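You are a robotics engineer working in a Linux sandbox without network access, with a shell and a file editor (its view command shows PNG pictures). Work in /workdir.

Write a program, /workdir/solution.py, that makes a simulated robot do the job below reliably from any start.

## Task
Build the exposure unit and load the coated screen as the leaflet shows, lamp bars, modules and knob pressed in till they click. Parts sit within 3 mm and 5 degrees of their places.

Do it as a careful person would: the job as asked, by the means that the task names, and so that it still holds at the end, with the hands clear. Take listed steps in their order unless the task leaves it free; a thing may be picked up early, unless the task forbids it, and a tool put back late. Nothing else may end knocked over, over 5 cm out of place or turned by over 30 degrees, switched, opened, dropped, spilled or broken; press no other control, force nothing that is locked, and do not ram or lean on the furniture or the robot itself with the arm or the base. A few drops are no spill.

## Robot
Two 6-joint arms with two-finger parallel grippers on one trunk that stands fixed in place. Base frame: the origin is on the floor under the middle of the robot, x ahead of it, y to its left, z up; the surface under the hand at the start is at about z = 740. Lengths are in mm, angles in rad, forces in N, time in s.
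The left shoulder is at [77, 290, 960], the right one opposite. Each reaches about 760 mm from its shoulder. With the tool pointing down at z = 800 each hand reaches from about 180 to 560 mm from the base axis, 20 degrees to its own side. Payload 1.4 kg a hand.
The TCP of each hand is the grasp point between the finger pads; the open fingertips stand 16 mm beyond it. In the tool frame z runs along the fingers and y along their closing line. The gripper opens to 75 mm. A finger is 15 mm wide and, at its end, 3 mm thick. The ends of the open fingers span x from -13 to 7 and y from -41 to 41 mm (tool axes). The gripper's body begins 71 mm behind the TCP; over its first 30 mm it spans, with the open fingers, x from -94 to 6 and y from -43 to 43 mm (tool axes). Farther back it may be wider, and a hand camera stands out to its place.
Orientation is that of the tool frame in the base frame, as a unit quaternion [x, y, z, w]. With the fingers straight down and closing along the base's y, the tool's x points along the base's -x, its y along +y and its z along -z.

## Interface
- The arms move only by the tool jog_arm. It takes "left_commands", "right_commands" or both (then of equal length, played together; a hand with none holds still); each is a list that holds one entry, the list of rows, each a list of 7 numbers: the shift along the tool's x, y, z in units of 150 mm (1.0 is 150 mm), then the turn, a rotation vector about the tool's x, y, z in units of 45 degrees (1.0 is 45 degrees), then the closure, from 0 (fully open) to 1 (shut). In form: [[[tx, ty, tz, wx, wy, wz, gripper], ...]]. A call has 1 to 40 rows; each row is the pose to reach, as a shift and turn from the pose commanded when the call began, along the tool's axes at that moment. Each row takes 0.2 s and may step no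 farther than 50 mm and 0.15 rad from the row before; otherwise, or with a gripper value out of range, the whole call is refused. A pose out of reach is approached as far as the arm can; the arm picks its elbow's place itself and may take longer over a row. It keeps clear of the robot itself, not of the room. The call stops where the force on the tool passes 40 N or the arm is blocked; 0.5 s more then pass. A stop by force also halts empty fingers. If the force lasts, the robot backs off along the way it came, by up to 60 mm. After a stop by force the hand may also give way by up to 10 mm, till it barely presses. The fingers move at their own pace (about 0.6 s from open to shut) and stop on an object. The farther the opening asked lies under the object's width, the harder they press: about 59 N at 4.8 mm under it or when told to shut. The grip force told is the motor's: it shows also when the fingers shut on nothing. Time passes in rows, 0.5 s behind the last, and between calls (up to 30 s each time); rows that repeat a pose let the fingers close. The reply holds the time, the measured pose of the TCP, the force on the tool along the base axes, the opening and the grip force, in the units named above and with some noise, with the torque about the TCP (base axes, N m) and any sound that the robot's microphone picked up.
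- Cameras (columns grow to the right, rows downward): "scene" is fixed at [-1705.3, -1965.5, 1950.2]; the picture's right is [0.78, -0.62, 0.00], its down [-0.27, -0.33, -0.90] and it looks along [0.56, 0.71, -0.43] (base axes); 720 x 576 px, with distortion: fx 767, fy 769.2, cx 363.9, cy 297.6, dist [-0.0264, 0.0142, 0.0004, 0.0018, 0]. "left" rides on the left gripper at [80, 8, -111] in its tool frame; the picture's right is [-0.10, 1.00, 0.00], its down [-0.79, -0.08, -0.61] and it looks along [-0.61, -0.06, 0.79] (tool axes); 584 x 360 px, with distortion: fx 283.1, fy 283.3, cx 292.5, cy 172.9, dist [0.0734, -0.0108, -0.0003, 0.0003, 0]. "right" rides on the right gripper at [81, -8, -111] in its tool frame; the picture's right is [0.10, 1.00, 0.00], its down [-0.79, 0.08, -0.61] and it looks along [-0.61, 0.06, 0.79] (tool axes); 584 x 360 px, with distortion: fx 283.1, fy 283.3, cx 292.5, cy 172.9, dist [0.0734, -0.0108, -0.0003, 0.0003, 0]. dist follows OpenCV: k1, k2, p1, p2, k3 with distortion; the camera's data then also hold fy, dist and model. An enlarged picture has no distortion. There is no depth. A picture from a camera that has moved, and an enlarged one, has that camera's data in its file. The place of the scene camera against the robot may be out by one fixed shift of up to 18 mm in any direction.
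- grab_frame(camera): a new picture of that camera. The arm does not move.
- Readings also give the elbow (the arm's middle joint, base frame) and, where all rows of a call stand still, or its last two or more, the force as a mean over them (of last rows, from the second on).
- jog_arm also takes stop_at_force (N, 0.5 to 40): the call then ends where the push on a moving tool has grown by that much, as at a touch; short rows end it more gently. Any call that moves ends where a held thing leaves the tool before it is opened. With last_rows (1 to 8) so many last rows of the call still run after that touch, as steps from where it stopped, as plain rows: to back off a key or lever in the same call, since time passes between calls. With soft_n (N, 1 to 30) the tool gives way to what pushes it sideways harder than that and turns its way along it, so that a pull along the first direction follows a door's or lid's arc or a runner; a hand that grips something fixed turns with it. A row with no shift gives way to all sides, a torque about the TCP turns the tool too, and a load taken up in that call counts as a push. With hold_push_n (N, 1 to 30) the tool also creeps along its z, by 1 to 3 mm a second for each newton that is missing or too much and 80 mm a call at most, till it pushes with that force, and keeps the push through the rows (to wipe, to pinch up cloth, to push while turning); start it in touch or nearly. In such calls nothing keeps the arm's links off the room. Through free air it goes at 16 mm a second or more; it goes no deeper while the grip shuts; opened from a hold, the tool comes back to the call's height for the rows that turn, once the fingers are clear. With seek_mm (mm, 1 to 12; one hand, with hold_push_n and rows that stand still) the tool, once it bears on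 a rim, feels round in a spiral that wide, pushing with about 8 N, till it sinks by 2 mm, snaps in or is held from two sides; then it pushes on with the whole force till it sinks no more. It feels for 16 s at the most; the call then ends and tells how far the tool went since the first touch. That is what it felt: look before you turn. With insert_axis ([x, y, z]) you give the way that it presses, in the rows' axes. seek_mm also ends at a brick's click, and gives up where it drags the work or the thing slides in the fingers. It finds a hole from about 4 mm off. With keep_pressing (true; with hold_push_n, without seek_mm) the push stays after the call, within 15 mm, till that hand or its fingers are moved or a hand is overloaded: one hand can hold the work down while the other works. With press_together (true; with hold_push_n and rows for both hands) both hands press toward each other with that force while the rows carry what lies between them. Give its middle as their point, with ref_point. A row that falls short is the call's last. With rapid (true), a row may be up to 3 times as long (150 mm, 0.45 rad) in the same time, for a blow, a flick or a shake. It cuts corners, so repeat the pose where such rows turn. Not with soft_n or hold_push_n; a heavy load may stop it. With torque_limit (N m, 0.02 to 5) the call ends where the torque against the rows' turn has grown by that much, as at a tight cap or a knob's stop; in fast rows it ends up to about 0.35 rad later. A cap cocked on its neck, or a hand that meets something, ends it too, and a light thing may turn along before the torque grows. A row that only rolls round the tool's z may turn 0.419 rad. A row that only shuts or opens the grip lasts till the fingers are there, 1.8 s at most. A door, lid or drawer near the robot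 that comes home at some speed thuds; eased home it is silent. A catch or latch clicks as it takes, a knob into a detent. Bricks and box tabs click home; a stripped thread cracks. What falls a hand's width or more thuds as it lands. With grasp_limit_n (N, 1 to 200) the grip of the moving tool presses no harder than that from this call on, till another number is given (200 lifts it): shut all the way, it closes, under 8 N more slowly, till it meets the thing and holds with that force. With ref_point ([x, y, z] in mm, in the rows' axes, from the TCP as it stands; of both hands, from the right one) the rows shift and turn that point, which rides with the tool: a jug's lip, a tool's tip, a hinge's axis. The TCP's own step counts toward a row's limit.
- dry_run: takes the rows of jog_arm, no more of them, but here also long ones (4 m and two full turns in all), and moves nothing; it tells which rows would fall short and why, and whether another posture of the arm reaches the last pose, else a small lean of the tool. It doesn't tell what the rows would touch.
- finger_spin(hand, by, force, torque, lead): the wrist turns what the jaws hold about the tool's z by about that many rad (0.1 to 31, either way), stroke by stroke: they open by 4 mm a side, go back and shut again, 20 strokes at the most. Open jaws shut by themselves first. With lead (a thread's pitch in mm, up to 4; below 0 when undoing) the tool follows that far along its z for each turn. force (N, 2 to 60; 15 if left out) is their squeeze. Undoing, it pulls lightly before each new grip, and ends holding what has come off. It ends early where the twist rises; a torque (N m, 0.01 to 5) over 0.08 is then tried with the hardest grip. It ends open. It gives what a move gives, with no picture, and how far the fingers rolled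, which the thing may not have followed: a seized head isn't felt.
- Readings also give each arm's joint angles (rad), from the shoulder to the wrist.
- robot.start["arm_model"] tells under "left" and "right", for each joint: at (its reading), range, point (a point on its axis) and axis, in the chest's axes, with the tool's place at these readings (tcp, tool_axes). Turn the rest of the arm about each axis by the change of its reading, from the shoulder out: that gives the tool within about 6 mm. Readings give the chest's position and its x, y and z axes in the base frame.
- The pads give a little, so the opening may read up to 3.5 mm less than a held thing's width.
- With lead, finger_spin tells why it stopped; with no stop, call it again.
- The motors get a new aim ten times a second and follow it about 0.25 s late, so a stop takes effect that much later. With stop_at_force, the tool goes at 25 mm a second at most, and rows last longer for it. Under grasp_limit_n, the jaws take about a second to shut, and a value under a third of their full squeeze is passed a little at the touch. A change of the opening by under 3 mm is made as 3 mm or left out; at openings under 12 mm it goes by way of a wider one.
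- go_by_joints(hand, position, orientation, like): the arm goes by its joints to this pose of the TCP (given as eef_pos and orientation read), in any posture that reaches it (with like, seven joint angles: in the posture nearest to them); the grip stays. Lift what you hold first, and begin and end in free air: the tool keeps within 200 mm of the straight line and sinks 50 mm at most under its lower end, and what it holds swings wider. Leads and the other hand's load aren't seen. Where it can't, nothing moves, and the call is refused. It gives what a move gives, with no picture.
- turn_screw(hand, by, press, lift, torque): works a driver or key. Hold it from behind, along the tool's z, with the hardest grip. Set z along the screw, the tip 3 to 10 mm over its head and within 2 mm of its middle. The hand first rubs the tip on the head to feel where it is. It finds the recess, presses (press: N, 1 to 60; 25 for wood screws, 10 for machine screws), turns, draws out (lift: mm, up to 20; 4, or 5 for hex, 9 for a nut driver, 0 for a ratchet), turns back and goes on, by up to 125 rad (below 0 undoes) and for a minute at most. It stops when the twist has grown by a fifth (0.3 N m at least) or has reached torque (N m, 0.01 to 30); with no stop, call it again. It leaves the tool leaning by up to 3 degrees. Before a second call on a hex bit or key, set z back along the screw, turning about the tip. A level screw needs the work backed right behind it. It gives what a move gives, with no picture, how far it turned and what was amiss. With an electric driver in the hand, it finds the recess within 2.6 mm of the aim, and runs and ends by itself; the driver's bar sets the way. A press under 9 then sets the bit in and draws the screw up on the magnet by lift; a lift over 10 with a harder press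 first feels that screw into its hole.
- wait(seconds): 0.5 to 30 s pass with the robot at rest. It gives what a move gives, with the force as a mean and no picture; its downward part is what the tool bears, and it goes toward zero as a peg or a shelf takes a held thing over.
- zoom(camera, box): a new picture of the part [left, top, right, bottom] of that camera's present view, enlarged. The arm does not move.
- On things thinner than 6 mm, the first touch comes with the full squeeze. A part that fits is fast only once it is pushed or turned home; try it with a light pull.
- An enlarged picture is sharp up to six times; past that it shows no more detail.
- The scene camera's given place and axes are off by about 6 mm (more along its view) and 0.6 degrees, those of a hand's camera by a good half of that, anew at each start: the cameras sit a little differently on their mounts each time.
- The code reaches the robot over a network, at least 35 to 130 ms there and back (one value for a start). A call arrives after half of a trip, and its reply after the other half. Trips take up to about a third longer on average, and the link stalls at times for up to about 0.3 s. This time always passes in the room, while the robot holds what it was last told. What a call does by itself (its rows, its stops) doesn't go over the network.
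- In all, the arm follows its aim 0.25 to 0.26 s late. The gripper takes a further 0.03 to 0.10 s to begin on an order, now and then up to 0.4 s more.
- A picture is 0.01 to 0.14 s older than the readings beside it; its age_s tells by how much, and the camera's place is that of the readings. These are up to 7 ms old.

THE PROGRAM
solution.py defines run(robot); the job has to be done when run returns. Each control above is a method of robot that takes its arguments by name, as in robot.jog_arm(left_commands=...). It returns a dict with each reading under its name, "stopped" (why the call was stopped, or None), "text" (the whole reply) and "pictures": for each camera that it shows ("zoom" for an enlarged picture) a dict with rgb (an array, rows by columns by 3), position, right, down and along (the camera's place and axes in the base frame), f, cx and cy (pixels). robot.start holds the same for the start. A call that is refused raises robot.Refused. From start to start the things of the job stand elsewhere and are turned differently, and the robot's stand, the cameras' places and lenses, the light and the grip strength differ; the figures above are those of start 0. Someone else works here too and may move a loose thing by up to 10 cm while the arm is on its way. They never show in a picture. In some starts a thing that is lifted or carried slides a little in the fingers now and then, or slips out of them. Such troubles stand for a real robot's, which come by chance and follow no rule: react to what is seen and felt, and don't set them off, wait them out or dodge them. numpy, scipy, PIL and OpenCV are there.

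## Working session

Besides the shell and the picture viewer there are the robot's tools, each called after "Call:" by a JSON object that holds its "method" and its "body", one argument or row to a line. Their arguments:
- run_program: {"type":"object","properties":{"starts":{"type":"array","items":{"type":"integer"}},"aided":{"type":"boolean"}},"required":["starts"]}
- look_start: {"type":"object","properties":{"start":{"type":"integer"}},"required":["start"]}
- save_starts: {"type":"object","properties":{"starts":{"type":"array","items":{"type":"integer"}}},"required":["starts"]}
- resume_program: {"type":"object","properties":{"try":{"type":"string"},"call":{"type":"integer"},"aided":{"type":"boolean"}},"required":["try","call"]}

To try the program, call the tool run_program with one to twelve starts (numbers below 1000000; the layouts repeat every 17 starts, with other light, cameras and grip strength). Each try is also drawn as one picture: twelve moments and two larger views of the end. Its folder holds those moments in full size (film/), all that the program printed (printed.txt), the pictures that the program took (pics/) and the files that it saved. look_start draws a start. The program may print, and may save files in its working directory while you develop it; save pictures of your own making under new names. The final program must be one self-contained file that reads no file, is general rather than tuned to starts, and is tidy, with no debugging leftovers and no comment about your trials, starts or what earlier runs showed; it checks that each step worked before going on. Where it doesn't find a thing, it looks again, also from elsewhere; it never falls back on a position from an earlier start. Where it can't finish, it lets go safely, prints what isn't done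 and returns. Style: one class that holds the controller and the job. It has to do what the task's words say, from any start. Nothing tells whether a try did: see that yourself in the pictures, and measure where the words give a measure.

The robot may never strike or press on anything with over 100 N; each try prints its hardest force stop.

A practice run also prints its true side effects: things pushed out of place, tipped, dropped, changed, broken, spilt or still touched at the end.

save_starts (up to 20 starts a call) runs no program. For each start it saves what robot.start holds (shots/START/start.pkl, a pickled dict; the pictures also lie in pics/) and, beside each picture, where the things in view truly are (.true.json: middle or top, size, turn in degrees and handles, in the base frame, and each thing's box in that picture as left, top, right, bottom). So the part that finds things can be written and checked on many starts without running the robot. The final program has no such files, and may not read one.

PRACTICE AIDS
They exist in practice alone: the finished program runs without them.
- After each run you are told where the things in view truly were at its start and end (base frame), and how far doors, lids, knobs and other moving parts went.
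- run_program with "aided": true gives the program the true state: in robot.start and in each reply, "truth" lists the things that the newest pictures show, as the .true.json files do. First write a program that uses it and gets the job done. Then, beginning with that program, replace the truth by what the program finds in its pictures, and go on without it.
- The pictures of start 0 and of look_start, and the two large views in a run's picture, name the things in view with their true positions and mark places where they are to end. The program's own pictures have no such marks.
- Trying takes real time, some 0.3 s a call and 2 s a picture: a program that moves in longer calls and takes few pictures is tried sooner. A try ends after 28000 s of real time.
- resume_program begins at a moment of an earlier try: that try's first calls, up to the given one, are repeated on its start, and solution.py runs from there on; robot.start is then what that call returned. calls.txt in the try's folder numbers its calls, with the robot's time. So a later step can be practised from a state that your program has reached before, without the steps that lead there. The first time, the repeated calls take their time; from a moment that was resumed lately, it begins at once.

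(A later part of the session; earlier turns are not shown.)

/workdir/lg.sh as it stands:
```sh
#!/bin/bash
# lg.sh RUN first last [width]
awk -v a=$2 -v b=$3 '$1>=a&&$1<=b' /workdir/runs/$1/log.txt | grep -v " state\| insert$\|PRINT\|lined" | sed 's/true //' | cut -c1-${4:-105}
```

```bash
cd /workdir && cat src/h_handle.py
```

```text
    # ------------------------------------------------------------ handling parts

    def refit(self, pictures, thing, *spread, bare=False):
        """Fits a thing near its known pose, the case with its pane unless bare; spreads as in stiffness."""
        T, model = self.place_of(thing), SHAPES['unit' if thing is self.case and self.loading and not bare else thing.kind]
        views = self.views(pictures, thing.kind, T, thing)
        fits = [fit(views, model, T, stiffness(*spread), (*coarse, 1.2, .7, .5, .4)) for coarse in ((), (4, 2.8, 1.8))]
        return max(fits, key=lambda found: found.merit - (norm((found.T - T)[:2, 3]) / spread[0]) ** 2)

    def correct(self, arm, miss, pivot):
        """Moves the hand's aim by what a point of it was seen to miss."""
        self.settle(arm, nudged(tool_pose(arm, arm.aim), miss, pivot))

    def close_up(self, arm, thing):
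        model = SHAPES[thing.kind]
        return self.snap(arm, apply(self.place_of(thing), model.centre), norm(model.size) / 2 + 12)

    def grip(self, arm, thing, stance):
        """Steers the fingers round a part by sight, shuts them, and measures how it sits between them."""
        model, down = SHAPES[thing.kind], way_in(stance['tool'])
        gap = min(45, apply(thing.T, model.corners)[:, 2].max() + 24 - stance['tool'][2, 3])
        round_from_above = not PARTS[thing.kind].period and abs(thing.T[2, 2]) > .9
        self.call_up(arm)
        arm.opening = min(75, stance['width'] + stance['margin'])
        self.approach(arm, shift(-gap * down) @ stance['tool'])
        for _ in range(3):
            found = self.refit([self.close_up(arm, thing)], thing, 5, 5, .7, .5, .5, .1 if round_from_above else 4)
            if found.score < (.55 if norm((found.T - thing.T)[:2, 3]) < 4 else .64):
                raise Setback(f'the {thing.kind} is no longer where it was')
            tool = found.T @ inv(thing.T) @ stance['tool']
            miss = difference(shift(-gap * down) @ tool, tool_pose(arm, arm.q), PADS)
            self.correct(arm, miss, PADS)
            if norm(miss[:2]) < stance['margin'] / 4:
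                break
        if thing.seat is not None:
            self.case.T = shift((found.T - thing.T)[:3, 3] * [1, 1, 0]) @ self.case.T
        self.step(arm, (gap - 5) * down, 6)
        self.creep(arm, tool, down)
        if down @ (tool - tool_pose(arm, arm.q))[:3, 3] > 7:
            for other in self.things:
                other.unsure |= other.seat is None and norm((other.T - thing.T)[:2, 3]) < 90 + SHAPES[other.kind].size[0] / 2
            self.slide(arm, shift(-(gap + 10) * down) @ tool)
            raise Setback(f'something is in the way to the {thing.kind}')
        self.set_opening(arm, 0, 4)
        if not -np.clip(.11 * stance['width'], 3.8, 5) < arm.width - stance['width'] < 3:
            raise Setback(f'the fingers did not get the {thing.kind}')
        along_pads = difference(inv(tool_pose(arm, arm.q)) @ tool, np.eye(4), PADS) * [1, 0, 1, 0, 1, 0]
        arm.held, arm.grasp, thing.seat = thing, nudged(np.eye(4), along_pads, PADS) @ stance['grasp'], None
        arm.grasp = self.fit_grasp(arm, [self.close_up(arm, thing)], grounded=True)
        arm.point = apply(arm.grasp, model.centre)

    def lift(self, arm):
        part = PARTS[arm.held.kind]
        self.step(arm, 8 * Z, 3, part.weight * Z)
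        self.step(arm, max(30, part.entry) * Z)

    def let_go(self, arm, margin=8):
        """Opens the fingers and draws them out."""
        if arm.held:
            arm.held.T, arm.held = self.place_of(arm.held), None
        self.set_opening(arm, min(75, arm.width + margin + 2))
        arm.point = PADS
        self.step(arm, -35 * way_in(tool_pose(arm, arm.aim)), 7, np.zeros(3))

    def land(self, arm, move):
        """Lowers the held part onto what is under it, and hands its weight over."""
        self.step(arm, move, 2.5)
        self.play(arm, [arm.aim] * 2, push=np.zeros(3))

    def fit_grasp(self, arm, pictures, grounded=False):
        """Fits the held part between the pads, where pictures tell little about its distance.

        While it stands on the ground its height is known; afterwards a change has to show clearly to be believed."""
        thing, tools = arm.held, [tool_pose(arm, picture.q) for picture in pictures]
        model, down = SHAPES[thing.kind], way_in(tools[0]) @ tools[0][:3, :3]
        views = [self.views([picture], thing.kind, tool @ arm.grasp, thing, tool)[0] for picture, tool in zip(pictures, tools)]
        level = np.cross(Y, down)

        def trial(doubt, slides, turns, *guesses):
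            turns = np.diag(turns) * DEG
            modes = np.block([[np.diag(slides) @ [level, Y, down], np.zeros((3, 3))],
                              [np.cross(turns, apply(arm.grasp, model.centre) - PADS), turns]])
            fits = [fit(views, model, guess @ arm.grasp, np.linalg.inv(modes.T @ modes),
                        (2.5, 1.7, 1.2, .7, .5, .4), arm.grasp) for guess in (np.eye(4), *guesses)]
            return [(found.merit - doubt * len(views), found) for found in fits]

        if grounded:
            trials = trial(0, (3, .5, .1), (.5, .5, .7), *shift(np.outer([-3, 3], level)))
        else:
            trials = [*trial(0, (.03, .1, .03), (.1, .1, .1)),
                      *trial(4, (.03, .1, 4), (.1, .1, .1), *shift(np.outer([-3, 3, 7], down))),
                      *trial(35 if thing.kind == 'fan' else 13, (2 if model.size[0] > 100 else .03, .5, 2), (2, 5, 1),
                             *(about(PADS, ry(swing)) for swing in (-18, -8, 8, 18))),
                      *trial(35 if thing.kind == 'fan' else 15, (4, .3, 6), (1, 2, .5),
                             *shift(lattice([-3, 3], [0], [0, 6]) @ [level, Y, down]))]
            if thing.kind in ('pane', 'screen'):
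                trials += trial(2.5, (3, .1, .03), (.1, .1, .1), *shift(np.outer([-3, 3], level)))
        found = max(trials, key=lambda entry: entry[0])[1]
        return found.T if found.score > (.5 if grounded else .65) else arm.grasp

    def check_grasp(self, arm):
        """Follows a part that has slid in the fingers; as what lies behind it can feign that, it has to show from three places."""
        pictures, corners = [self.close_up(arm, arm.held)], SHAPES[arm.held.kind].corners
        grasp = self.fit_grasp(arm, pictures)
        if norm(apply(grasp, corners) - apply(arm.grasp, corners), axis=1).max() > 1:
            tool = tool_pose(arm, arm.aim)
            moves = [25 * Z, 25 * Z + 20 * unit((arm.links.base - tool[:3, 3]) @ tool[:3, 1] * tool[:3, 1] * [1, 1, 0])]
            for move in moves:
                self.step(arm, move)
                pictures.append(self.close_up(arm, arm.held))
            grasp = self.fit_grasp(arm, pictures)
            for move in moves[::-1]:
                self.step(arm, -move)
        arm.grasp = grasp

    def set_down(self, arm, stance):
        """Puts the held part on the bench; one that is to drop from an edge onto its face is pressed down a little."""
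        self.travel(arm, readings_for(arm, shift(25 * Z) @ stance['tool']))
        self.check_grasp(arm)
        self.settle(arm, shift(10 * Z) @ stance['tool'] @ stance['grasp'] @ inv(arm.grasp))
        self.land(arm, -12.5 * Z)
        if stance['margin'] == NARROW[0][1]:
            self.step(arm, -3 * Z, 1, -3 * Z)
        self.let_go(arm, stance['margin'])

    def seated(self, *kinds):
        return [thing for kind in kinds for thing in self.things if thing.kind == kind and thing.seat is not None]

    def landmarks(self):
        """What tells where the case is; the last is the nearest to the work."""
        return [self.case, *self.seated('pane')] if self.loading else [self.case]

    def sight_seat(self, arm, seat):
        """Looks past the held part for its place, and follows the case by what shows of it."""
        radius = max(norm(SHAPES[arm.held.kind].size[:2]) / 2 + 45, 120 * self.loading)
        picture, goal = self.snap(arm, self.place_of(arm.held)[:3, 3], radius), None
        for mark in self.landmarks():
            found = self.refit([picture], mark, 3, 3, 1, .3, .3, 1.5)
            if found.score > .55 and found.sought > 20:
                goal = found.T @ inv(self.place_of(mark)) @ self.case.T @ seat
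                self.case.T = levelled(goal, TABLE + seat[2, 3]) @ inv(seat)
        if goal is None:
            raise Setback('the case is no longer where it was')
        return goal

    def line_up(self, arm, seat, aside):
        """Steers the held part by sight to just over its place, and returns how far over."""
        thing, part = arm.held, PARTS[arm.held.kind]
        foot = lattice([-.5, .5], [-.5, .5], [0]) * SHAPES[thing.kind].size * bool(part.period)
        for look in range(7):
            goal = shift((part.entry + HOVER) * Z + aside) @ self.sight_seat(arm, seat)
            off = apply(goal, foot) - apply(self.place_of(thing), foot)
            if norm(off[:, :2], axis=1).max() < .5 + .15 * look and np.abs(off[:, 2]).max() < 3:
                return HOVER - off[:, 2].mean()
            miss = difference(goal, self.place_of(thing))
            self.correct(arm, miss * (1 if norm(miss[:3]) > 4 else .6), arm.grasp[:3, 3])
        return HOVER

    def press_home(self, arm, goal, most):
        """Presses harder and harder until the part clicks; if it does not, takes it higher, clear of the socket's rim."""
        thing, width = arm.held, arm.width
        for force in np.linspace(9, most, 5):
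            if not self.clicked:
                self.bear(arm, -force * Z)
        self.bear(arm, -4 * Z)
        in_socket = (inv(goal) @ self.place_of(thing))[2, 3] < 5
        self.bear(arm, np.zeros(3))
        tool, rise = tool_pose(arm, arm.q), SHAPES[thing.kind].size[2] + 2.5 - apply(inv(arm.grasp), PADS)[2]
        if in_socket and not self.clicked:
            self.set_opening(arm, width + 6)
            self.creep(arm, shift(min(rise, 2.8) * Z) @ tool, Z)
        if in_socket and not self.clicked:
            self.set_opening(arm, 0)
            arm.grasp = shift((tool - tool_pose(arm, arm.q))[2, 3] * tool[2, :3]) @ arm.grasp
            if arm.width < width / 2:
                raise Setback(f'the fingers lost the {thing.kind}')
        return self.clicked

    def within_play(self, kind, seat, play):
        """A seat, brought this near to the middle of the seated part under it and turned with that."""
        base = self.seated(kind)[0].seat
        x, y, z = (inv(base) @ seat)[:3, 3]
        return base @ shift((*np.clip([x, y], -play, play), z))

    def lower(self, arm, seat, landed=0):
        """Steers a part that has play in its place down to the very middle of it; tells whether it got down."""
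        thing, limit, near = arm.held, np.inf, .6 if landed else 1
        if thing.kind == 'screen':
            seat, near = self.within_play('pane', seat, 1.2), near + .4
        for _ in range(12):
            miss = difference(self.sight_seat(arm, seat), self.place_of(thing))[:3]
            height, aside = -miss[2], np.clip(.6 * miss, -3, 3) * [1, 1, 0]
            if height > limit:
                return False
            if height > 11:
                self.step(arm, aside - 9 * Z, 2.5)
                limit = height - 2
                continue
            if landed and norm(miss[:2]) < near + .15 * landed:
                break
            if landed:
                self.step(arm, 9 * Z, 3, PARTS[thing.kind].weight * Z)
                self.correct(arm, np.r_[aside - 2 * Z, 0, 0, 0], PADS)
            self.land(arm, -7 * Z if landed else aside - (max(height, 0) + 1.5) * Z)
            landed, limit = landed + 1, 2.7 if thing.kind == 'screen' else 7
        return True

    def insert(self, arm, seat):
        """Puts the held part into its place; where it lands on the rim, that tells its true distance for the next try."""
        thing, part, most = arm.held, PARTS[arm.held.kind], 26
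        mouth, middle = part.entry - (1.8 if part.clicks else 3), seat
        if self.loading:
            below, play = {'screen': ('pane', .4), 'pad': ('screen', 1), 'weight': ('pad', 0)}[thing.kind]
            seat = self.within_play(below, seat, play)
        self.approach(arm, shift((part.entry + 15) * Z) @ self.case.T @ seat @ inv(arm.grasp))
        ahead = unit(np.cross(tool_pose(arm, arm.q)[:3, 1], Z))
        for along, across in ((0, 0), (0, 0), (1, 0), (-1, 0), (0, 1), (0, -1), (2, 0), (-2, 0)):
            self.check_grasp(arm)
            gap = self.line_up(arm, seat, 1.1 * (along * ahead + across * np.cross(Z, ahead)))
            for depth in (gap + 7.5, 3, 3)[:1 if part.clicks else 3]:
                self.step(arm, -depth * Z, 2)
                if part.clicks:
                    self.bear(arm, -4 * Z)
                goal = self.sight_seat(arm, seat)
                *aside, height = (inv(goal) @ self.place_of(thing))[:3, 3]
                if height < mouth or norm(aside) > 1.5:
                    break
            if part.clicks and (height < mouth or height < part.entry + 1 and norm(aside) < 1.2 or self.clicked):
                self.step(arm, -max(height, 0) * Z, 4)
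                if self.press_home(arm, goal, most):
                    return
                most = min(most + 3, 33)
            elif height >= mouth:
                ray = arm.eye[:3, 3] - arm.grasp[:3, 3]
                ray /= max(.4 * norm(ray), tool_pose(arm, arm.q)[2, :3] @ ray)
                arm.grasp = shift(np.clip(part.entry - .5 - height, -3, 3) * ray * (SHAPES[thing.kind].size[1] < 45)) @ arm.grasp
            elif not self.loading:
                return self.land(arm, -(max(height, 0) + 1.5) * Z)
            elif self.lower(arm, middle):
                return
            self.bear(arm, part.weight * Z)
            self.step(arm, (part.entry + HOVER + 4 - (inv(goal) @ self.place_of(thing))[2, 3]) * Z, 4)
            self.settle(arm, shift((part.entry + HOVER) * Z) @ goal @ inv(arm.grasp))
        raise Setback(f'the {thing.kind} does not go in')

    def check_seated(self, thing, seat):
        """Measures from several sides whether a part sits in its place, and where it and the loose ones under it sit."""
        middle = SHAPES[thing.kind].centre
        pictures = self.look_round(apply(self.place_of(thing), middle), 70 if thing.kind == 'post' else 105, 2 + self.loading)
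        for mark, spread in zip(self.landmarks(), ((6, 6, 3, .7, .7, 2), (3, 3, 3, .7, .7, 1.5))):
            fits = [self.refit([picture], mark, *spread) for picture in pictures]
            for picture, found in zip(pictures, fits):
                picture.T = self.place_of(mark) @ inv(found.T) @ picture.T
            pictures = [picture for picture, found in zip(pictures, fits) if found.score > .55]
            if len(pictures) < 2:
                raise Setback('the case is no longer where it was')
        for glass in self.landmarks()[1:]:
            # The pane has play on the posts and may have been nudged.
            before = self.place_of(glass)
            seen = inv(self.refit(pictures, self.case, 2, 2, .05, .01, .01, 1, bare=True).T) @ before
            glass.seat = levelled(nudged(glass.seat, .7 * difference(seen, glass.seat), (0, 0, 0)), PANE)
            for picture in pictures:
                picture.T = self.place_of(glass) @ inv(before) @ picture.T
        found = self.refit(pictures, thing, 3, 3, 3, 1.5, 1.5, 3)
        off = difference(inv(self.case.T) @ found.T, seat, middle)
        aside, proud = 9 if self.loading else 3, 6 if thing.kind in ('pad', 'weight') else 3
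        if found.score < .5 or norm(off[:2]) > aside or off[2] > proud or norm(off[3:5]) > 4 * DEG:
            thing.T, thing.seat = found.T, None
            raise Setback(f'the {thing.kind} does not sit in its place')
        for other in self.seated('screen', 'pad', 'weight') or [thing]:
            found = self.refit(pictures, other, 1.5, 1.5, .2, .1, .1, 1.5) if self.loading else found
            other.seat = levelled(inv(self.case.T) @ found.T, other.seat[2, 3])

    def centre(self, plan):
        """Checks a part that was let go in its place, and sets it anew as long as the load sits off the middle.

        A screen that has been shoved aside is pushed back with what lies in it."""
        arm, thing, aim = plan.arm, plan.thing, plan.seat
        for attempt in range(6):
            self.check_seated(thing, plan.seat)
            offs = [(other.seat - plan.seat)[:3, 3] * [1, 1, 0] for other in self.seated('screen', 'pad', 'weight')]
            limits = np.minimum(2.3, np.array([1.7, 1.5, 1.4]) + .15 * attempt)
            if all(norm(off) < limit for off, limit in zip(offs, limits)) or attempt == 5:
                return
            thing.T, aim = self.place_of(thing), shift(-.5 * np.mean(offs[1:] or offs, axis=0)) @ aim
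            plan.put['tool'] = thing.T @ inv(plan.put['grasp'])
            self.grip(arm, thing, plan.put)
            if len(offs) > 1 and norm(offs[0]) > limits[0]:
                play = 2.6 if thing.kind == 'pad' else 3.6
                self.lower(arm, shift(-play * np.sign(offs[0]) * (np.abs(offs[0]) > 1)) @ aim, 1)
            self.lower(arm, aim, 1)
            thing.seat = plan.seat
            self.let_go(arm)

    # ------------------------------------------------------------ moving the case

    def lane(self, goal):
        """The room that the case sweeps on its way to a goal."""
        block = shape(box(0, 0, 296, 206, 0, 40, 'plain'))
        return [(block, nudged(self.case.T, share * difference(goal, self.case.T), (0, 0, 0))) for share in np.linspace(0, 1, 7)]

    def working_place(self):
        """The nearest place between the mats to which the case can be drawn."""
        fixed = height_map([(SHAPES[fixture.kind], fixture.T) for fixture in self.fixtures]) > TABLE + 1
        front = apply(self.case.T, SHAPES['case'].corners)[:, 0].min()
        farthest = min(front - self.bench()[0, 0] + 25, self.case.T[0, 3] - 345)
        moves = [shift((-pull, aside, 0)) @ self.case.T for pull in np.arange(farthest, 20, -20) for aside in (0, 10, -10, 20, -20)]
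        touched = (fixed & (height_map(self.lane(self.case.T)[:1]) > TABLE + 1)).sum()
        return next((goal for goal in moves if (fixed & (height_map(self.lane(goal)) > TABLE + 1)).sum() <= touched), self.case.T)

    def rim_hold(self, goal):
        """The arm and the tool's pose on the case's rim, nearly in line with its weight, that serve best for a move."""
        obstacles, options = self.obstacles(self.case), []
        holds = [pose(rz(turned + flip) @ DOWN @ ry(lean), (*point, RIM - 1.5 + abs(lean) / 15)) @ shift(-PADS)
                 for turned, point in [*((0, (x, y)) for x in range(-40, 21, 10) for y in (-93.5, 93.5)),
                                       *((90, (-138.5, y)) for y in range(-40, 41, 10))]
                 for flip in (0, 180) for lean in range(-30, 31, 10)]
        T = self.case.T @ np.array(holds)
        out_of_line = (apply(T, PADS) - apply(self.case.T, (25, 0, 0)))[:, 1]
        for arm in self.arms.values():
            leeway = np.min([self.leeway(arm, readings_for(arm, shift(up * Z) @ end @ holds))
                             for end in (self.case.T, goal) for up in (0, 50)], axis=0)
            room = np.min([headroom(obstacles.wide, fingers_at(T, 18)), self.clearance(arm, T, obstacles.far),
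                           self.clearance(arm, goal @ holds, obstacles.far)], axis=0)
            cost = np.abs(out_of_line) / 15 + 5 * (1 + T[:, 2, 2]) + 12 * np.maximum(0, .4 - leeway) + 100 * ((room < 0) | (leeway < 0))
            options.append((cost.min(), arm, holds[cost.argmin()]))
        cost, arm, hold = min(options, key=lambda option: option[0])
        if cost >= 100:
            raise Setback('the case cannot be taken by its rim')
        return arm, hold

    def slide_case(self, goal):
        """Slides the case by its rim, with a push that grows until it keeps up."""
        if norm((goal - self.case.T)[:2, 3]) < 15:
            return
        self.find_case()
        arm, hold = self.rim_hold(goal)
        self.call_up(arm)
        arm.opening = 18
        self.approach(arm, shift(25 * Z) @ self.case.T @ hold)
        found = self.refit([self.snap(arm)], self.case, 5, 5, 1.5, .3, .3, 2)
        if found.score < .55:
            raise Setback('the case is no longer where it was')
        self.correct(arm, difference(shift(20 * Z) @ found.T @ hold, tool_pose(arm, arm.q), PADS), PADS)
        self.step(arm, -22 * Z, 5)
        self.set_opening(arm, 0)
        if not 1.5 < arm.width < 6:
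            raise Setback('the fingers did not get the rim')
        start, way, force = tool_pose(arm, arm.q), (goal - self.case.T)[:3, 3], 5
        for _ in range(30):
            gone = (tool_pose(arm, arm.q) - start)[:3, 3] @ unit(way)
            self.case.T = levelled(shift(gone * unit(way)) @ found.T, TABLE)
            if gone > norm(way) + 2:
                break
            behind = (tool_pose(arm, arm.aim) - start)[:3, 3] @ unit(way) - gone
            force = np.clip(force + .12 * (behind - 3), 0, 24)
            self.slide(arm, shift(min(gone + 18, norm(way) + 10) * unit(way)) @ start, 3, force * unit(way))
        self.bear(arm, np.zeros(3))
        self.let_go(arm, 13)
        self.find_case()

    # ------------------------------------------------------------ the job

    def free_hand(self, arm):
        """Puts what the hand still holds back where it took it, unless it has clicked in, and opens the fingers."""
        if arm.opening and not arm.held:
            return
        source, arm.source = arm.source, None
        self.bear(arm, np.zeros(3))
        if arm.held and source and self.clicked:
            arm.held.seat = source.seat
        elif arm.held and source and not arm.opening and arm.width > 6:
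            self.lift(arm)
            return self.set_down(arm, source.pick)
        self.let_go(arm, 14)

    def recover(self):
        """Frees the hands and looks how things stand."""
        for arm in self.arms.values():
            self.free_hand(arm)
        self.find_case()
        for thing in [thing for thing in self.things if thing.unsure and thing.seat is None]:
            self.find_again(thing)

    def persist(self, action, *arguments):
        """Does an action, and again after each setback."""
        for self.setbacks in range(10):
            try:
                if self.setbacks and self.things:
                    self.recover()
                return action(*arguments)
            except Setback as setback:
                print(f'Trying again, as {setback}.')
        raise Failure

    def advance(self, things, seats=(), keep_free=()):
        """Takes the handiest of some loose parts one hop toward a seat, or out of the way."""
        things[0].unsure = True
        plan = self.choose(things, seats, keep_free)
        thing, arm, things[0].unsure = plan.thing, plan.arm, False
        thing.unsure, arm.source, self.clicked = True, plan, False
        self.grip(arm, thing, plan.pick)
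        self.lift(arm)
        if plan.seat is None:
            self.set_down(arm, plan.put)
            self.find_again(thing)
            return
        self.insert(arm, plan.seat)
        thing.seat, arm.source = plan.seat, None
        self.unchecked = None if PARTS[thing.kind].clicks else plan
        self.let_go(arm)
        if PARTS[thing.kind].clicks and not self.clicked:
            thing.seat = None
            raise Setback(f'the {thing.kind} came loose again')

    def fit_one(self, kind, places):
        """Brings one part of a kind nearer to its place or into it, and checks it there."""
        if self.unchecked and self.unchecked.thing.seat is None:
            self.unchecked = None
        if not self.unchecked and self.open_seats(kind, places):
            if self.missing(kind) == len(self.open_seats(kind, places)):
                self.take_stock([kind])
            things = [thing for thing in self.things if thing.kind == kind and thing.seat is None]
            if not things:
                raise Setback(f'a {kind} is not to be found')
            self.advance(things, self.open_seats(kind, places))
        if self.unchecked:
            self.centre(self.unchecked)
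            self.unchecked = None

    def open_seats(self, kind, places):
        taken = [thing.seat[:3, 3] for thing in self.things if thing.kind == kind and thing.seat is not None]
        return [shift(place) for place in places if all(norm(place - other) > 10 for other in taken)]

    def install(self, steps):
        for kind, places in steps:
            for _ in range(8 + 4 * len(places)):
                if self.open_seats(kind, places):
                    self.persist(self.fit_one, kind, places)
            if self.open_seats(kind, places):
                raise Failure

    def shift_case(self, goal):
        """Clears the way of the case and slides it there; where that fails, the job goes on with the case as it stands."""
        if norm((goal - self.case.T)[:2, 3]) < 15:
            return
        lane = self.lane(goal)
        swept = height_map(lane) > TABLE + 1

        def clear_and_slide():
            for _ in range(12):
                things = [thing for thing in self.things
                          if thing.seat is None and swept[map_index(apply(thing.T, SHAPES[thing.kind].edges['point']))].any()]
                if not things:
                    return self.slide_case(goal)
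                self.advance(things, (), lane)

        try:
            self.persist(clear_and_slide)
        except Failure:
            print('The case could not be moved.')
            self.recover()

    def build(self):
        self.persist(self.take_stock, PARTS, self.persist(self.survey))
        home = self.case.T
        self.shift_case(self.working_place())
        self.install(FITTING)
        way = (home - self.case.T)[:3, 3]
        self.shift_case(shift(max(0, norm(way) - 28) * unit(way)) @ self.case.T)
        self.install(LOADING[:1])
        self.loading = True
        self.install(LOADING[1:])

    def run(self):
        try:
            self.build()
        except Setback as setback:
            print(f'Giving up, as {setback}.')
        except Failure:
            print('Giving up.')
        for arm in list(self.arms.values()) * 3:
            try:
                self.free_hand(arm)
                self.park(arm)
            except Setback as setback:
                print(f'While clearing the hands, {setback}.')
        undone = [f'{len(self.open_seats(*step))} x {step[0]}' for step in FITTING + LOADING if self.open_seats(*step)]
        print('Not in place: ' + ', '.join(undone) if undone else 'The unit is built and the screen is loaded.')


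def run(robot):
    ExposureUnitBuilder(robot).run()
```

```bash
cd /workdir && ./lg.sh 050_start333 733 800 170 | head -50; sed -n '700,704p' runs/050_start333/calls.txt | cut -c1-400
```

```text
733 bear 0 [259.82 26.85 771.31] F [-2 1 0]
738 case [398.2 27.1 740] y0.8 T0.0 [397 23 759] y0 T0
740 case [398.2 26.9 740] y0.8 T0.0 [397 23 759] y0 T0
743 correct [-0.5 -1.1 -5.4 0.5 0.2 -0.1]
746 shut w 2.9 want 16.0 at [258.7 22.8 772] truth [271 93 783] y122 T0
755 bear 0 [317.19 24.36 773.5] F [-1 1 0]
759 case [455.1 24.3 740] y0.6 T0.0 [454 23 759] y0 T0
759 plan pane 5.2 l@[529 350 770] tilt15 ask0 m16 -> l@[414 -47 827] tilt14 ask0 m8
762 refit pane 0.87 n173 [1.2 2.4 0.7 0.1 -0.3 0.3]
762 correct [0.4 2.7 -1.2 0.1 0.1 0.4]
766 shut w 13.6 want 14.0 at [529.5 353.3 771.4] truth [567 407 755] y149 T0
767 grasp1 0.86 n138 [0.8 -0.1 -0.2 0.3 0 0.1]
767 picked pane w 13.6 sag [0.1 0.9 2.5 0 -0.1 0.2]
770 >> ['stopped in row 11 (left hand): the held thing left the tool; the commanded pose is now the measured one']
770 SETBACK in travel the left arm was stopped (stopped in row 11 (left hand): the held thing left the tool; the commanded pose is now the measured one)
771 bear 0 [540.4 255.4 856] y-18.2 T1.6 [536 275 755] y160 T0 F [-1 1 0]
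776 case [454.2 24.7 740] y0.6 T0.0 [454 23 759] y0 T0
776 find_again
782 inspect pane 0.94 [536.6 279.9 756.6] y160.3 T0.1 [536 275 755] y160 T0
782 plan pane 3.4 l@[455 308 770] tilt7 ask0 m16 -> l@[328 22 827] tilt7 ask0 m8
785 refit pane 0.90 n150 [0.7 1.9 -1.3 -0.1 0.2 0.1]
785 correct [1.2 2.2 0.2 0.2 0.2 0]
791 shut w 13.6 want 14.0 at [457.2 310.5 769.8] truth [537 275 755] y160 T0
792 grasp1 0.90 n76 [0.2 -0 -0 -0.1 -1.5 -0.1]
792 picked pane w 13.6 sag [0.7 0.5 3 0.1 -0.2 0.3]
797 grasp1 0.98 n88 [-0.3 -0.2 2.1 0 0 0.1]
700 1258.8 s jog_arm
701 1260.8 s jog_arm
702 1262.2 s jog_arm
703 1263.2 s jog_arm
704 1265.0 s jog_arm
```

```bash
cd /workdir && cat src/d_core.py src/f_move.py
```

```text
class Setback(Exception):
    """A step did not work as meant."""


class Failure(Exception):
    """A step did not work however often it was tried."""


class ExposureUnitBuilder:
    """Controller and job."""

    def __init__(self, robot):
        self.robot = robot
        self.arms = {}
        start = robot.start
        for hand in HANDS:
            self.arms[hand] = Record(name=hand, links=read_links(start['arm_model'][hand], start['chest position']),
                                     error=ERROR_MEAN.copy(), calibrated=False, astray=False, held=None, grasp=None,
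                                     source=None, point=PADS, wall=720)
        self.chance = np.random.default_rng(0)
        self.clicked = False
        self.setbacks = 0
        self.loading = False
        self.case = None
        self.unchecked = None
        self.things = []
        self.fixtures = []
        self.take_readings(start)
        for hand, arm in self.arms.items():
            camera = start['pictures'][hand]
            axes = Rotation.from_matrix(np.array([camera['right'], camera['down'], camera['along']]).T).as_matrix()
            self.rebase(arm)
            arm.mount = arm.eye = inv(arm.command) @ pose(axes, camera['position'])
            arm.opening = arm.width
            arm.lens = Record(size=np.array(np.shape(camera['rgb'])[1::-1]), focal=camera['f'],
                              centre=np.array([camera['cx'], camera['cy']]))

    # ------------------------------------------------------------ readings and pictures

    def call(self, control, **arguments):
        try:
            reply = getattr(self.robot, control)(**arguments)
        except self.robot.Refused as refusal:
            raise Setback(f'{control} was refused: {refusal}') from refusal
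        for sound in re.findall(r'\b(click|snap|pop)', reply['text']):
            self.clicked = sound != 'pop'
        return reply

    def take_readings(self, reply):
        for hand, arm in self.arms.items():
            arm.angles = list(reply[hand + '_joint angles'])
            arm.q = (np.array(arm.angles)[arm.links.used] - arm.links.zero) * arm.links.signs
            arm.width = reply[hand + '_width']

    @staticmethod
    def rebase(arm):
        """Takes the measured pose as the commanded one, as the robot does at the start and after a stop."""
        arm.command, arm.aim, arm.trim, arm.push = forward(arm.links, arm.q), arm.q, np.zeros(6), np.zeros(3)

    def snap(self, arm, point=None, radius=0):
        """A picture of the whole view, or enlarged on a ball round a point."""
        middle = half = arm.lens.size / 2
        if point is not None:
            seen = apply(inv(camera_pose(arm, arm.q, arm.error)), point)
            half = half * np.clip(arm.lens.focal * radius * norm(seen) / max(seen[2], 30) ** 2 / half[1], .2, 1)
            middle = np.clip(project(arm.lens, seen), half, arm.lens.size - half)
        reply = self.call('zoom', camera=arm.name, box=np.r_[middle - half, middle + half].round().astype(int).tolist())
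        return self.develop(arm, reply['pictures']['zoom'])

    def develop(self, arm, data):
        """A picture with its camera's true pose and a mask over the hand."""
        rgb = np.asarray(data['rgb'])
        picture = Record(arm=arm, rgb=rgb, image=cv2.GaussianBlur(rgb.astype(np.float32), (0, 0), .8),
                         focal=data['f'], centre=np.array([data['cx'], data['cy']]) - .5, width=arm.width, q=arm.q)
        return self.register(picture)

    @staticmethod
    def register(picture):
        arm = picture.arm
        picture.T = camera_pose(arm, picture.q, arm.error)
        picture.frame = np.ones(picture.image.shape[:2], np.uint8)
        picture.frame[4:-4, 4:-4] = 0
        picture.frame[max(0, int(picture.centre[1] + .3 * picture.focal)):] = 1
        picture.mask = picture.frame.copy()
        for s in (-1, 1):
            for half in FINGER_HALVES:
                corners = apply(inv(arm.eye), (half + picture.width / 2 * Y) * [1, s, 1])
                cover(picture.mask, picture, corners, 1.3 if arm.calibrated else 7)
        return picture

    # ------------------------------------------------------------ calibration

    def sight_case(self, picture, guess=None, doubt=8):
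        """Fits the case to one picture, anywhere or within doubt degrees of a guess; notes it in the picture."""
        if guess is None:
            turns, region = pose(rz(np.arange(0, 360, 5))), np.array([[250, -250], [720, 450]])
        else:
            turns = pose(rz(heading(guess[:3, 0]) + np.arange(-doubt, doubt + 1, 4)))
            region = guess[:2, 3] + (64 + 2 * doubt) * np.array([[-1], [1]])
        seated = [thing for thing in self.things if thing.seat is not None]
        model, (x, _, z) = (SHAPES['pane'], LOADING[0][1][0]) if self.loading else (shape(*case_body()), np.zeros(3))
        lowered = Record(**{**vars(picture), 'T': shift(-z * Z) @ picture.T})
        prior = stiffness(30, 30, 3, .7, .7, 10) if seated else stiffness(30, 30, 30, 6, 6, 10)

        def trial(T, *coarse):
            hiders = [(SHAPES[thing.kind], inv(T @ thing.seat) @ picture.T) for thing in seated]
            found = fit([(picture, hiders, inv(picture.T))], SHAPES['unit' if self.loading else 'case'], T, prior,
                        (*coarse, 3, 2, 1.2, .7, .4), levelled(T, TABLE))
            return [found] * bool(found.score > (.62 if seated else .75) and found.share > (.12 if seated else .28))

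        fits = trial(guess, 5) if seated and guess is not None else []
        for _, T in scan(lowered, picture.mask, model, turns, region, 6)[:3]:
            if seated or not fits:
                fits += trial(levelled(T @ shift(-x * X), TABLE), 10, 7, 5)
        # The frames of the load lie so close together that a fit may take one for the other.
        for _ in range(2 * bool(self.loading and fits)):
            T = levelled(max(fits, key=lambda found: found.merit).T, TABLE)
            fits += [found for move in lattice([-11, 0, 11], [-11, 0, 11], [0]) for found in trial(T @ shift(move))]
        best = max(fits, key=lambda found: found.merit, default=None)
        picture.sighting = best and Record(T=inv(picture.T) @ best.T, information=best.information)
        return best and best.T

    def solve_arms(self, pictures):
        """Finds the errors of both arms that make all sightings agree on one case, flat on the table."""
        groups, centre, count = [], SHAPES['case'].centre, len(ERROR_MEAN)
        noise = np.linalg.inv(stiffness(.6, .6, .4, .07, .07, .12))
        for arm in self.arms.values():
            own = [picture for picture in pictures if picture.arm is arm and picture.sighting]
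            if own:
                spread = np.linalg.inv([picture.sighting.information for picture in own]) + noise
                groups.append((arm, np.array([picture.q for picture in own]),
                               np.array([picture.sighting.T for picture in own]),
                               np.linalg.inv(np.linalg.cholesky(spread))))
                rough = own[-1].T @ own[-1].sighting.T

        def misfit(x):
            case, terms = pose(rz(x[2]), (x[0], x[1], TABLE)), [x[3:]]
            for (arm, q, seen, weight), error in zip(groups, x[3:].reshape(-1, count)):
                T = camera_pose(arm, q, ERROR_MEAN + ERROR_SPREAD * error) @ seen
                off = np.c_[apply(T, centre) - apply(case, centre), rotvec(T[:, :3, :3] @ case[:3, :3].T)]
                off = (weight @ off[..., None])[..., 0]
                terms.append((off / (1 + (off ** 2).sum(1, keepdims=True) / 30) ** .35).ravel())
            return np.concatenate(terms)

        x = least_squares(misfit, np.r_[rough[:2, 3], heading(rough[:3, 0]), np.zeros(count * len(groups))]).x
        for group, error in zip(groups, x[3:].reshape(-1, count)):
            group[0].error = ERROR_MEAN + ERROR_SPREAD * error
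        self.case = Record(kind='case', T=pose(rz(x[2]), (x[0], x[1], TABLE)), seat=None)
        for picture in pictures:
            self.register(picture)

    def solve_eye(self, arm, pictures):
        """Finds the camera's place on the hand from the outline of the open fingers."""
        views = [(Record(**{**vars(picture), 'mask': picture.frame}), [], inv(arm.mount))
                 for picture in pictures if picture.arm is arm and picture.width > 72]
        model, prior = open_fingers(), stiffness(4, 3, 5, .3, .3, .3)
        fits = [fit(views, model, shift(guess), prior, (4, 3, 2, 1, .6, .4), np.eye(4))
                for guess in ((0, 0, 0), (-6, 0, 8), (6, 0, -8), (0, 5, 0), (0, -5, 0))]
        best = max(fits, key=lambda found: found.merit)
        if best.score < .6:
            raise Setback(f'the {arm.name} camera does not show its fingers clearly')
        arm.eye, arm.calibrated = inv(best.T) @ arm.mount, True

    # ------------------------------------------------------------ moving

    def obstacles(self, *skip):
        heights = self.surface(*skip)
        near = widened(heights, 2)
        wide = widened(near, 4)
        return Record(heights=heights, near=near, wide=wide, far=widened(wide, 10))

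    @staticmethod
    def leeway(arm, q):
        """How far the joints are from their limits and the elbow from stretching, in rad."""
        return np.minimum(np.minimum(q - arm.links.range[:, 0], arm.links.range[:, 1] - q).min(-1), q[..., 2] + .95)

    @staticmethod
    def within_reach(arm, q):
        low, high = (arm.links.range + [.02, -.02]).T
        return np.clip(q, np.r_[low[:2], -1.15, low[3:]], high)

    @staticmethod
    def clearance(arm, T, heights):
        """Room in mm that the hand's bulk has over a surface and beside the robot, the parked arm and the wall."""
        bulk = apply(T, BULK)
        x, y = bulk[..., 0], bulk[..., 1] * SIDE[arm.name]
        beside = np.min([x - 172, np.hypot(x - 60, y - 300) - 90, arm.wall - y, np.hypot(x - 130, y + 400) - 200], axis=(0, -1))
        forearm = arm.wall - 85 - apply(T, arm.links.wrist)[..., 1] * SIDE[arm.name]
        return np.min([headroom(heights, bulk) - 3, 3 * beside, 3 * forearm], axis=0)

    def play(self, arm, path, openings=None, trim=None, push=None):
        """Sends joint angles as rows, led by a trim and by what a steadily changing push needs.

        A call that is cut short is a setback."""
        path, trim = np.array(path), arm.trim if trim is None else trim
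        pushes = np.linspace(arm.push, arm.push if push is None else push, len(path) + 1)[1:]
        poses = forward(arm.links, self.within_reach(arm, path + trim + strain(arm.links, path, pushes, arm.point)))
        openings = np.broadcast_to(arm.opening if openings is None else openings, len(poses))
        while len(poses):
            steps = inv(arm.command) @ poses[:40]
            turns = rotvec(steps[:, :3, :3])
            count = max(1, np.cumprod(norm(turns, axis=1) < 2).sum())
            rows = np.c_[steps[:, :3, 3] / 150, turns / (45 * DEG), np.clip(1 - openings[:40] / 75, 0, 1)][:count]
            reply = self.call('jog_arm', **{arm.name + '_commands': [rows.tolist()]})
            self.take_readings(reply)
            arm.command, arm.opening = poses[count - 1], openings[count - 1]
            if reply['stopped'] or 'out of reach' in reply['text']:
                self.rebase(arm)
                arm.astray, reason = True, reply['stopped'] or 'out of reach'
                if not arm.opening or 'left the tool' not in reason:
                    raise Setback(f'the {arm.name} arm was stopped ({reason})')
            else:
                poses, openings = poses[count:], openings[count:]
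        arm.aim, arm.trim, arm.push = self.within_reach(arm, path[-1]), trim, pushes[-1]

    @staticmethod
    def sweep(arm, start, end, stride=40):
        """Evenly spaced joint angles, eased in at the end, that keep within the limits of a row."""
        poses = forward(arm.links, np.linspace(start, end, 21))
        steps = inv(poses[:-1]) @ poses[1:]
        count = 20 * max(norm(steps[:, :3, 3], axis=1).max() / stride, norm(rotvec(steps[:, :3, :3]), axis=1).max() / .12)
        share = np.cumsum([.5, *[1] * int(count), .5])
        return start + (end - start) * (share / share[-1])[:, None]

    def slide(self, arm, T, stride=12, push=None):
        """Moves the fingers along a straight line."""
        start = tool_pose(arm, arm.aim)
        step = difference(T, start)
        count = 1 + int(max(norm(step[:3]) / stride, norm(step[3:]) / .08))
        path = readings_for(arm, np.array([nudged(start, step * (k + 1) / count, (0, 0, 0)) for k in range(count)]))
        self.play(arm, path, push=push)

    def step(self, arm, move, stride=12, push=None):
        self.slide(arm, shift(move) @ tool_pose(arm, arm.aim), stride, push)

    def creep(self, arm, T, way):
        """Edges on along a way until the readings show the fingers level with T."""
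        for _ in range(3):
            rest = way @ (T - tool_pose(arm, arm.q))[:3, 3]
            if rest < .8:
                return
            self.step(arm, min(rest, 5) * way, 2)

    def bear(self, arm, push):
        """Stays where the hand has got to and pushes there with this force."""
        rows = 2 + int(max(norm(push - arm.push) / 2, np.abs(arm.q - arm.aim).max() / .03))
        self.play(arm, np.linspace(arm.aim, arm.q, rows + 1)[1:], trim=np.zeros(6), push=push)

    def settle(self, arm, T):
        """Goes to T nearby so that friction holds each joint back as it will on the way down from there."""
        q = readings_for(arm, T)
        if self.leeway(arm, q) < -.1:
            raise Setback(f'the {arm.name} arm does not reach')
        lead = LAG * np.where(readings_for(arm, shift(-10 * Z) @ T) - q < -LAG, -1, 1)
        self.play(arm, [*self.sweep(arm, arm.aim, q - 2.5 * lead, 12), *(q - k * lead for k in (2.5, 1, .4, 0))], trim=.6 * lead)

    def travel(self, arm, goal):
        """Goes to joint angles through free air; away from both ends it stays above anything that may stand loose."""
        obstacles, routes = self.obstacles(), []

        def raised(q, height):
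            lifted = q + np.array([0, -1, 0, 1, 0, 0]) * height / norm(forward(arm.links, q)[:2, 3] - arm.links.base[:2])
            return self.within_reach(arm, lifted)

        for first, last in sorted(np.ndindex(7, 7), key=sum):
            stops = [arm.aim, *(raised(q, 24 * k) for q, k in ((arm.aim, first), (goal, last)) if k), goal]
            poses = tool_pose(arm, np.vstack([np.linspace(a, b, 30) for a, b in zip(stops, stops[1:])]))
            points = np.hstack([fingers_at(poses, arm.width), fingers_at(poses, arm.opening)])
            if arm.held:
                points = np.hstack([points, apply(poses @ arm.grasp, SHAPES[arm.held.kind].edges['point'][::3])])
            away = norm(poses[:, None, :2, 3] - poses[[0, -1], :2, 3], axis=2).min(1)
            room = np.min([self.clearance(arm, poses, obstacles.far), 3 * (points[..., 0].min(1) - 125),
                           *(np.where(away < ends, 99, headroom(heights, points))
                             for ends, heights in ((3, obstacles.near), (6, obstacles.wide), (12, obstacles.far))),
                           np.where(away < 35, 99, points[..., 2].min(1) - TABLE - 62)], axis=0)
            routes.append(((np.minimum(away, 22) - room).max(), stops))
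            if routes[-1][0] <= 0:
                break
        stops = min(routes, key=lambda route: route[0])[1]
        path = [*np.vstack([self.sweep(arm, a, b, 25 if arm.held else 40) for a, b in zip(stops, stops[1:])]), goal]
        self.play(arm, path, trim=np.zeros(6))
        if arm.astray and not arm.held:
            arm.astray = False
            self.take_readings(self.call('go_by_joints', hand=arm.name, position=arm.command[:3, 3].tolist(), like=arm.angles,
                                         orientation=Rotation.from_matrix(arm.command[:3, :3]).as_quat().tolist()))

    def approach(self, arm, T):
        self.travel(arm, readings_for(arm, shift(10 * Z) @ T))
        self.settle(arm, T)

    @staticmethod
    def polar(arm, bearing, reach, height, lean=0):
        """Joint angles for the fingers pointing down, at a bearing toward the arm's own side."""
        swing = rz(bearing * SIDE[arm.name])
        return joints(arm.links, pose(swing @ ry(-lean) @ DOWN, np.r_[arm.links.base[:2], height] + reach * swing @ X))

    def park(self, arm):
        goal = self.polar(arm, 35, 250, 960)
        if np.abs(goal - arm.aim).max() > .05:
            self.travel(arm, goal)

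    def call_up(self, arm):
        """Gives an arm the bench to itself."""
        for other in self.arms.values():
            if other is not arm:
                self.park(other)

    def set_opening(self, arm, opening, rows=3):
        self.play(arm, [arm.aim] * (rows + 1), np.r_[np.linspace(arm.width, opening, rows + 1)[1:], opening])

    # ------------------------------------------------------------ first look round

    def lookouts(self, arm, point):
        """Safe postures from which the camera has a point in its free field."""
        q = self.chance.uniform([-1.2, -.4, -.8, -.55, -.45, -1.7], [1.2, 1, 1, .15, .45, 1.7], (40000, 6))
        q[:, 3] -= q[:, 1] + q[:, 2]
        q = np.vstack([arm.aim, q[self.leeway(arm, q) > .08]])
        T = tool_pose(arm, q)
        camera = T @ arm.eye
        seen = apply(inv(camera), point)
        ray, slope = unit(camera[:, :3, 3] - point), seen[:, :2] / np.maximum(seen[:, 2:], 1)
        good = np.flatnonzero((T[:, 2, 3] > 850) & (T[:, 2, 3] < 1000) & (ray[:, 2] > .5) & (np.abs(slope[:, 0]) < .7)
                              & (np.abs(slope[:, 1] + .28) < .16))
        heights = self.obstacles().far
        good = good[np.minimum(self.clearance(arm, T[good], heights), headroom(heights, fingers_at(T[good], 75))) > 35]
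        return Record(q=q[good], camera=camera[good], ray=ray[good], slope=slope[good], distance=norm(seen[good], axis=1))

    def sweep_bench(self, arm):
        """Wide pictures of the arm's half of the bench, then of the case from postures that differ widely."""
        pictures, case = [], None
        arm.opening = 0
        for bearing, reach in ((20, 235), (-10, 235), (-42, 250), (-35, 390), (-8, 390), (18, 390)):
            bearing, lean = (bearing, reach / 30 - 8) + self.chance.uniform(-3, 3, 2) * self.setbacks
            goal = self.polar(arm, bearing, reach, 1000 - reach / 6, lean)
            self.play(arm, [*self.sweep(arm, arm.aim, goal), goal])
            pictures.append(self.snap(arm))
        for picture in pictures[::-1] * 2:
            if not getattr(picture, 'sighting', None):
                found = self.sight_case(picture, case)
                case = case if found is None else found
        return pictures

    def calibrate(self, arm):
        point = apply(self.case.T, SHAPES['case'].centre)
        posts = self.lookouts(arm, point)
        worth = (np.abs(posts.slope[:, 0]) < .3) * (posts.distance > 240) * posts.ray[:, 2] / posts.distance
        chosen = [worth.argmax()]
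        for _ in range(6):
            apart = norm((posts.q[:, None] - posts.q[chosen]) * [1.5, 1, 1, 1, 1.3, .6], axis=2).min(1)
            chosen.append((apart * worth).argmax())
        pictures, arm.opening = [], 75
        for q in sorted(posts.q[chosen], key=lambda q: q[5]):
            self.travel(arm, q)
            pictures.append(self.snap(arm, point, 140))
            self.sight_case(pictures[-1], self.case.T)
        self.solve_eye(arm, pictures)
        return pictures

    def survey(self):
        for arm in self.arms.values():
            self.play(arm, self.sweep(arm, arm.aim, self.polar(arm, 35, 250, 960)))
        wide, close = [], []
        for arm in self.arms.values():
            wide += self.sweep_bench(arm)
            self.play(arm, self.sweep(arm, arm.aim, self.polar(arm, 35, 250, 960)))
        if not any(picture.sighting for picture in wide):
            raise Setback('the case is not in view')
        self.solve_arms(wide)
        self.find_fixtures(wide)
        for arm in self.arms.values():
            self.call_up(arm)
            close += self.calibrate(arm)
        self.solve_arms(wide + close)
        self.find_fixtures(wide)
        return wide
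```

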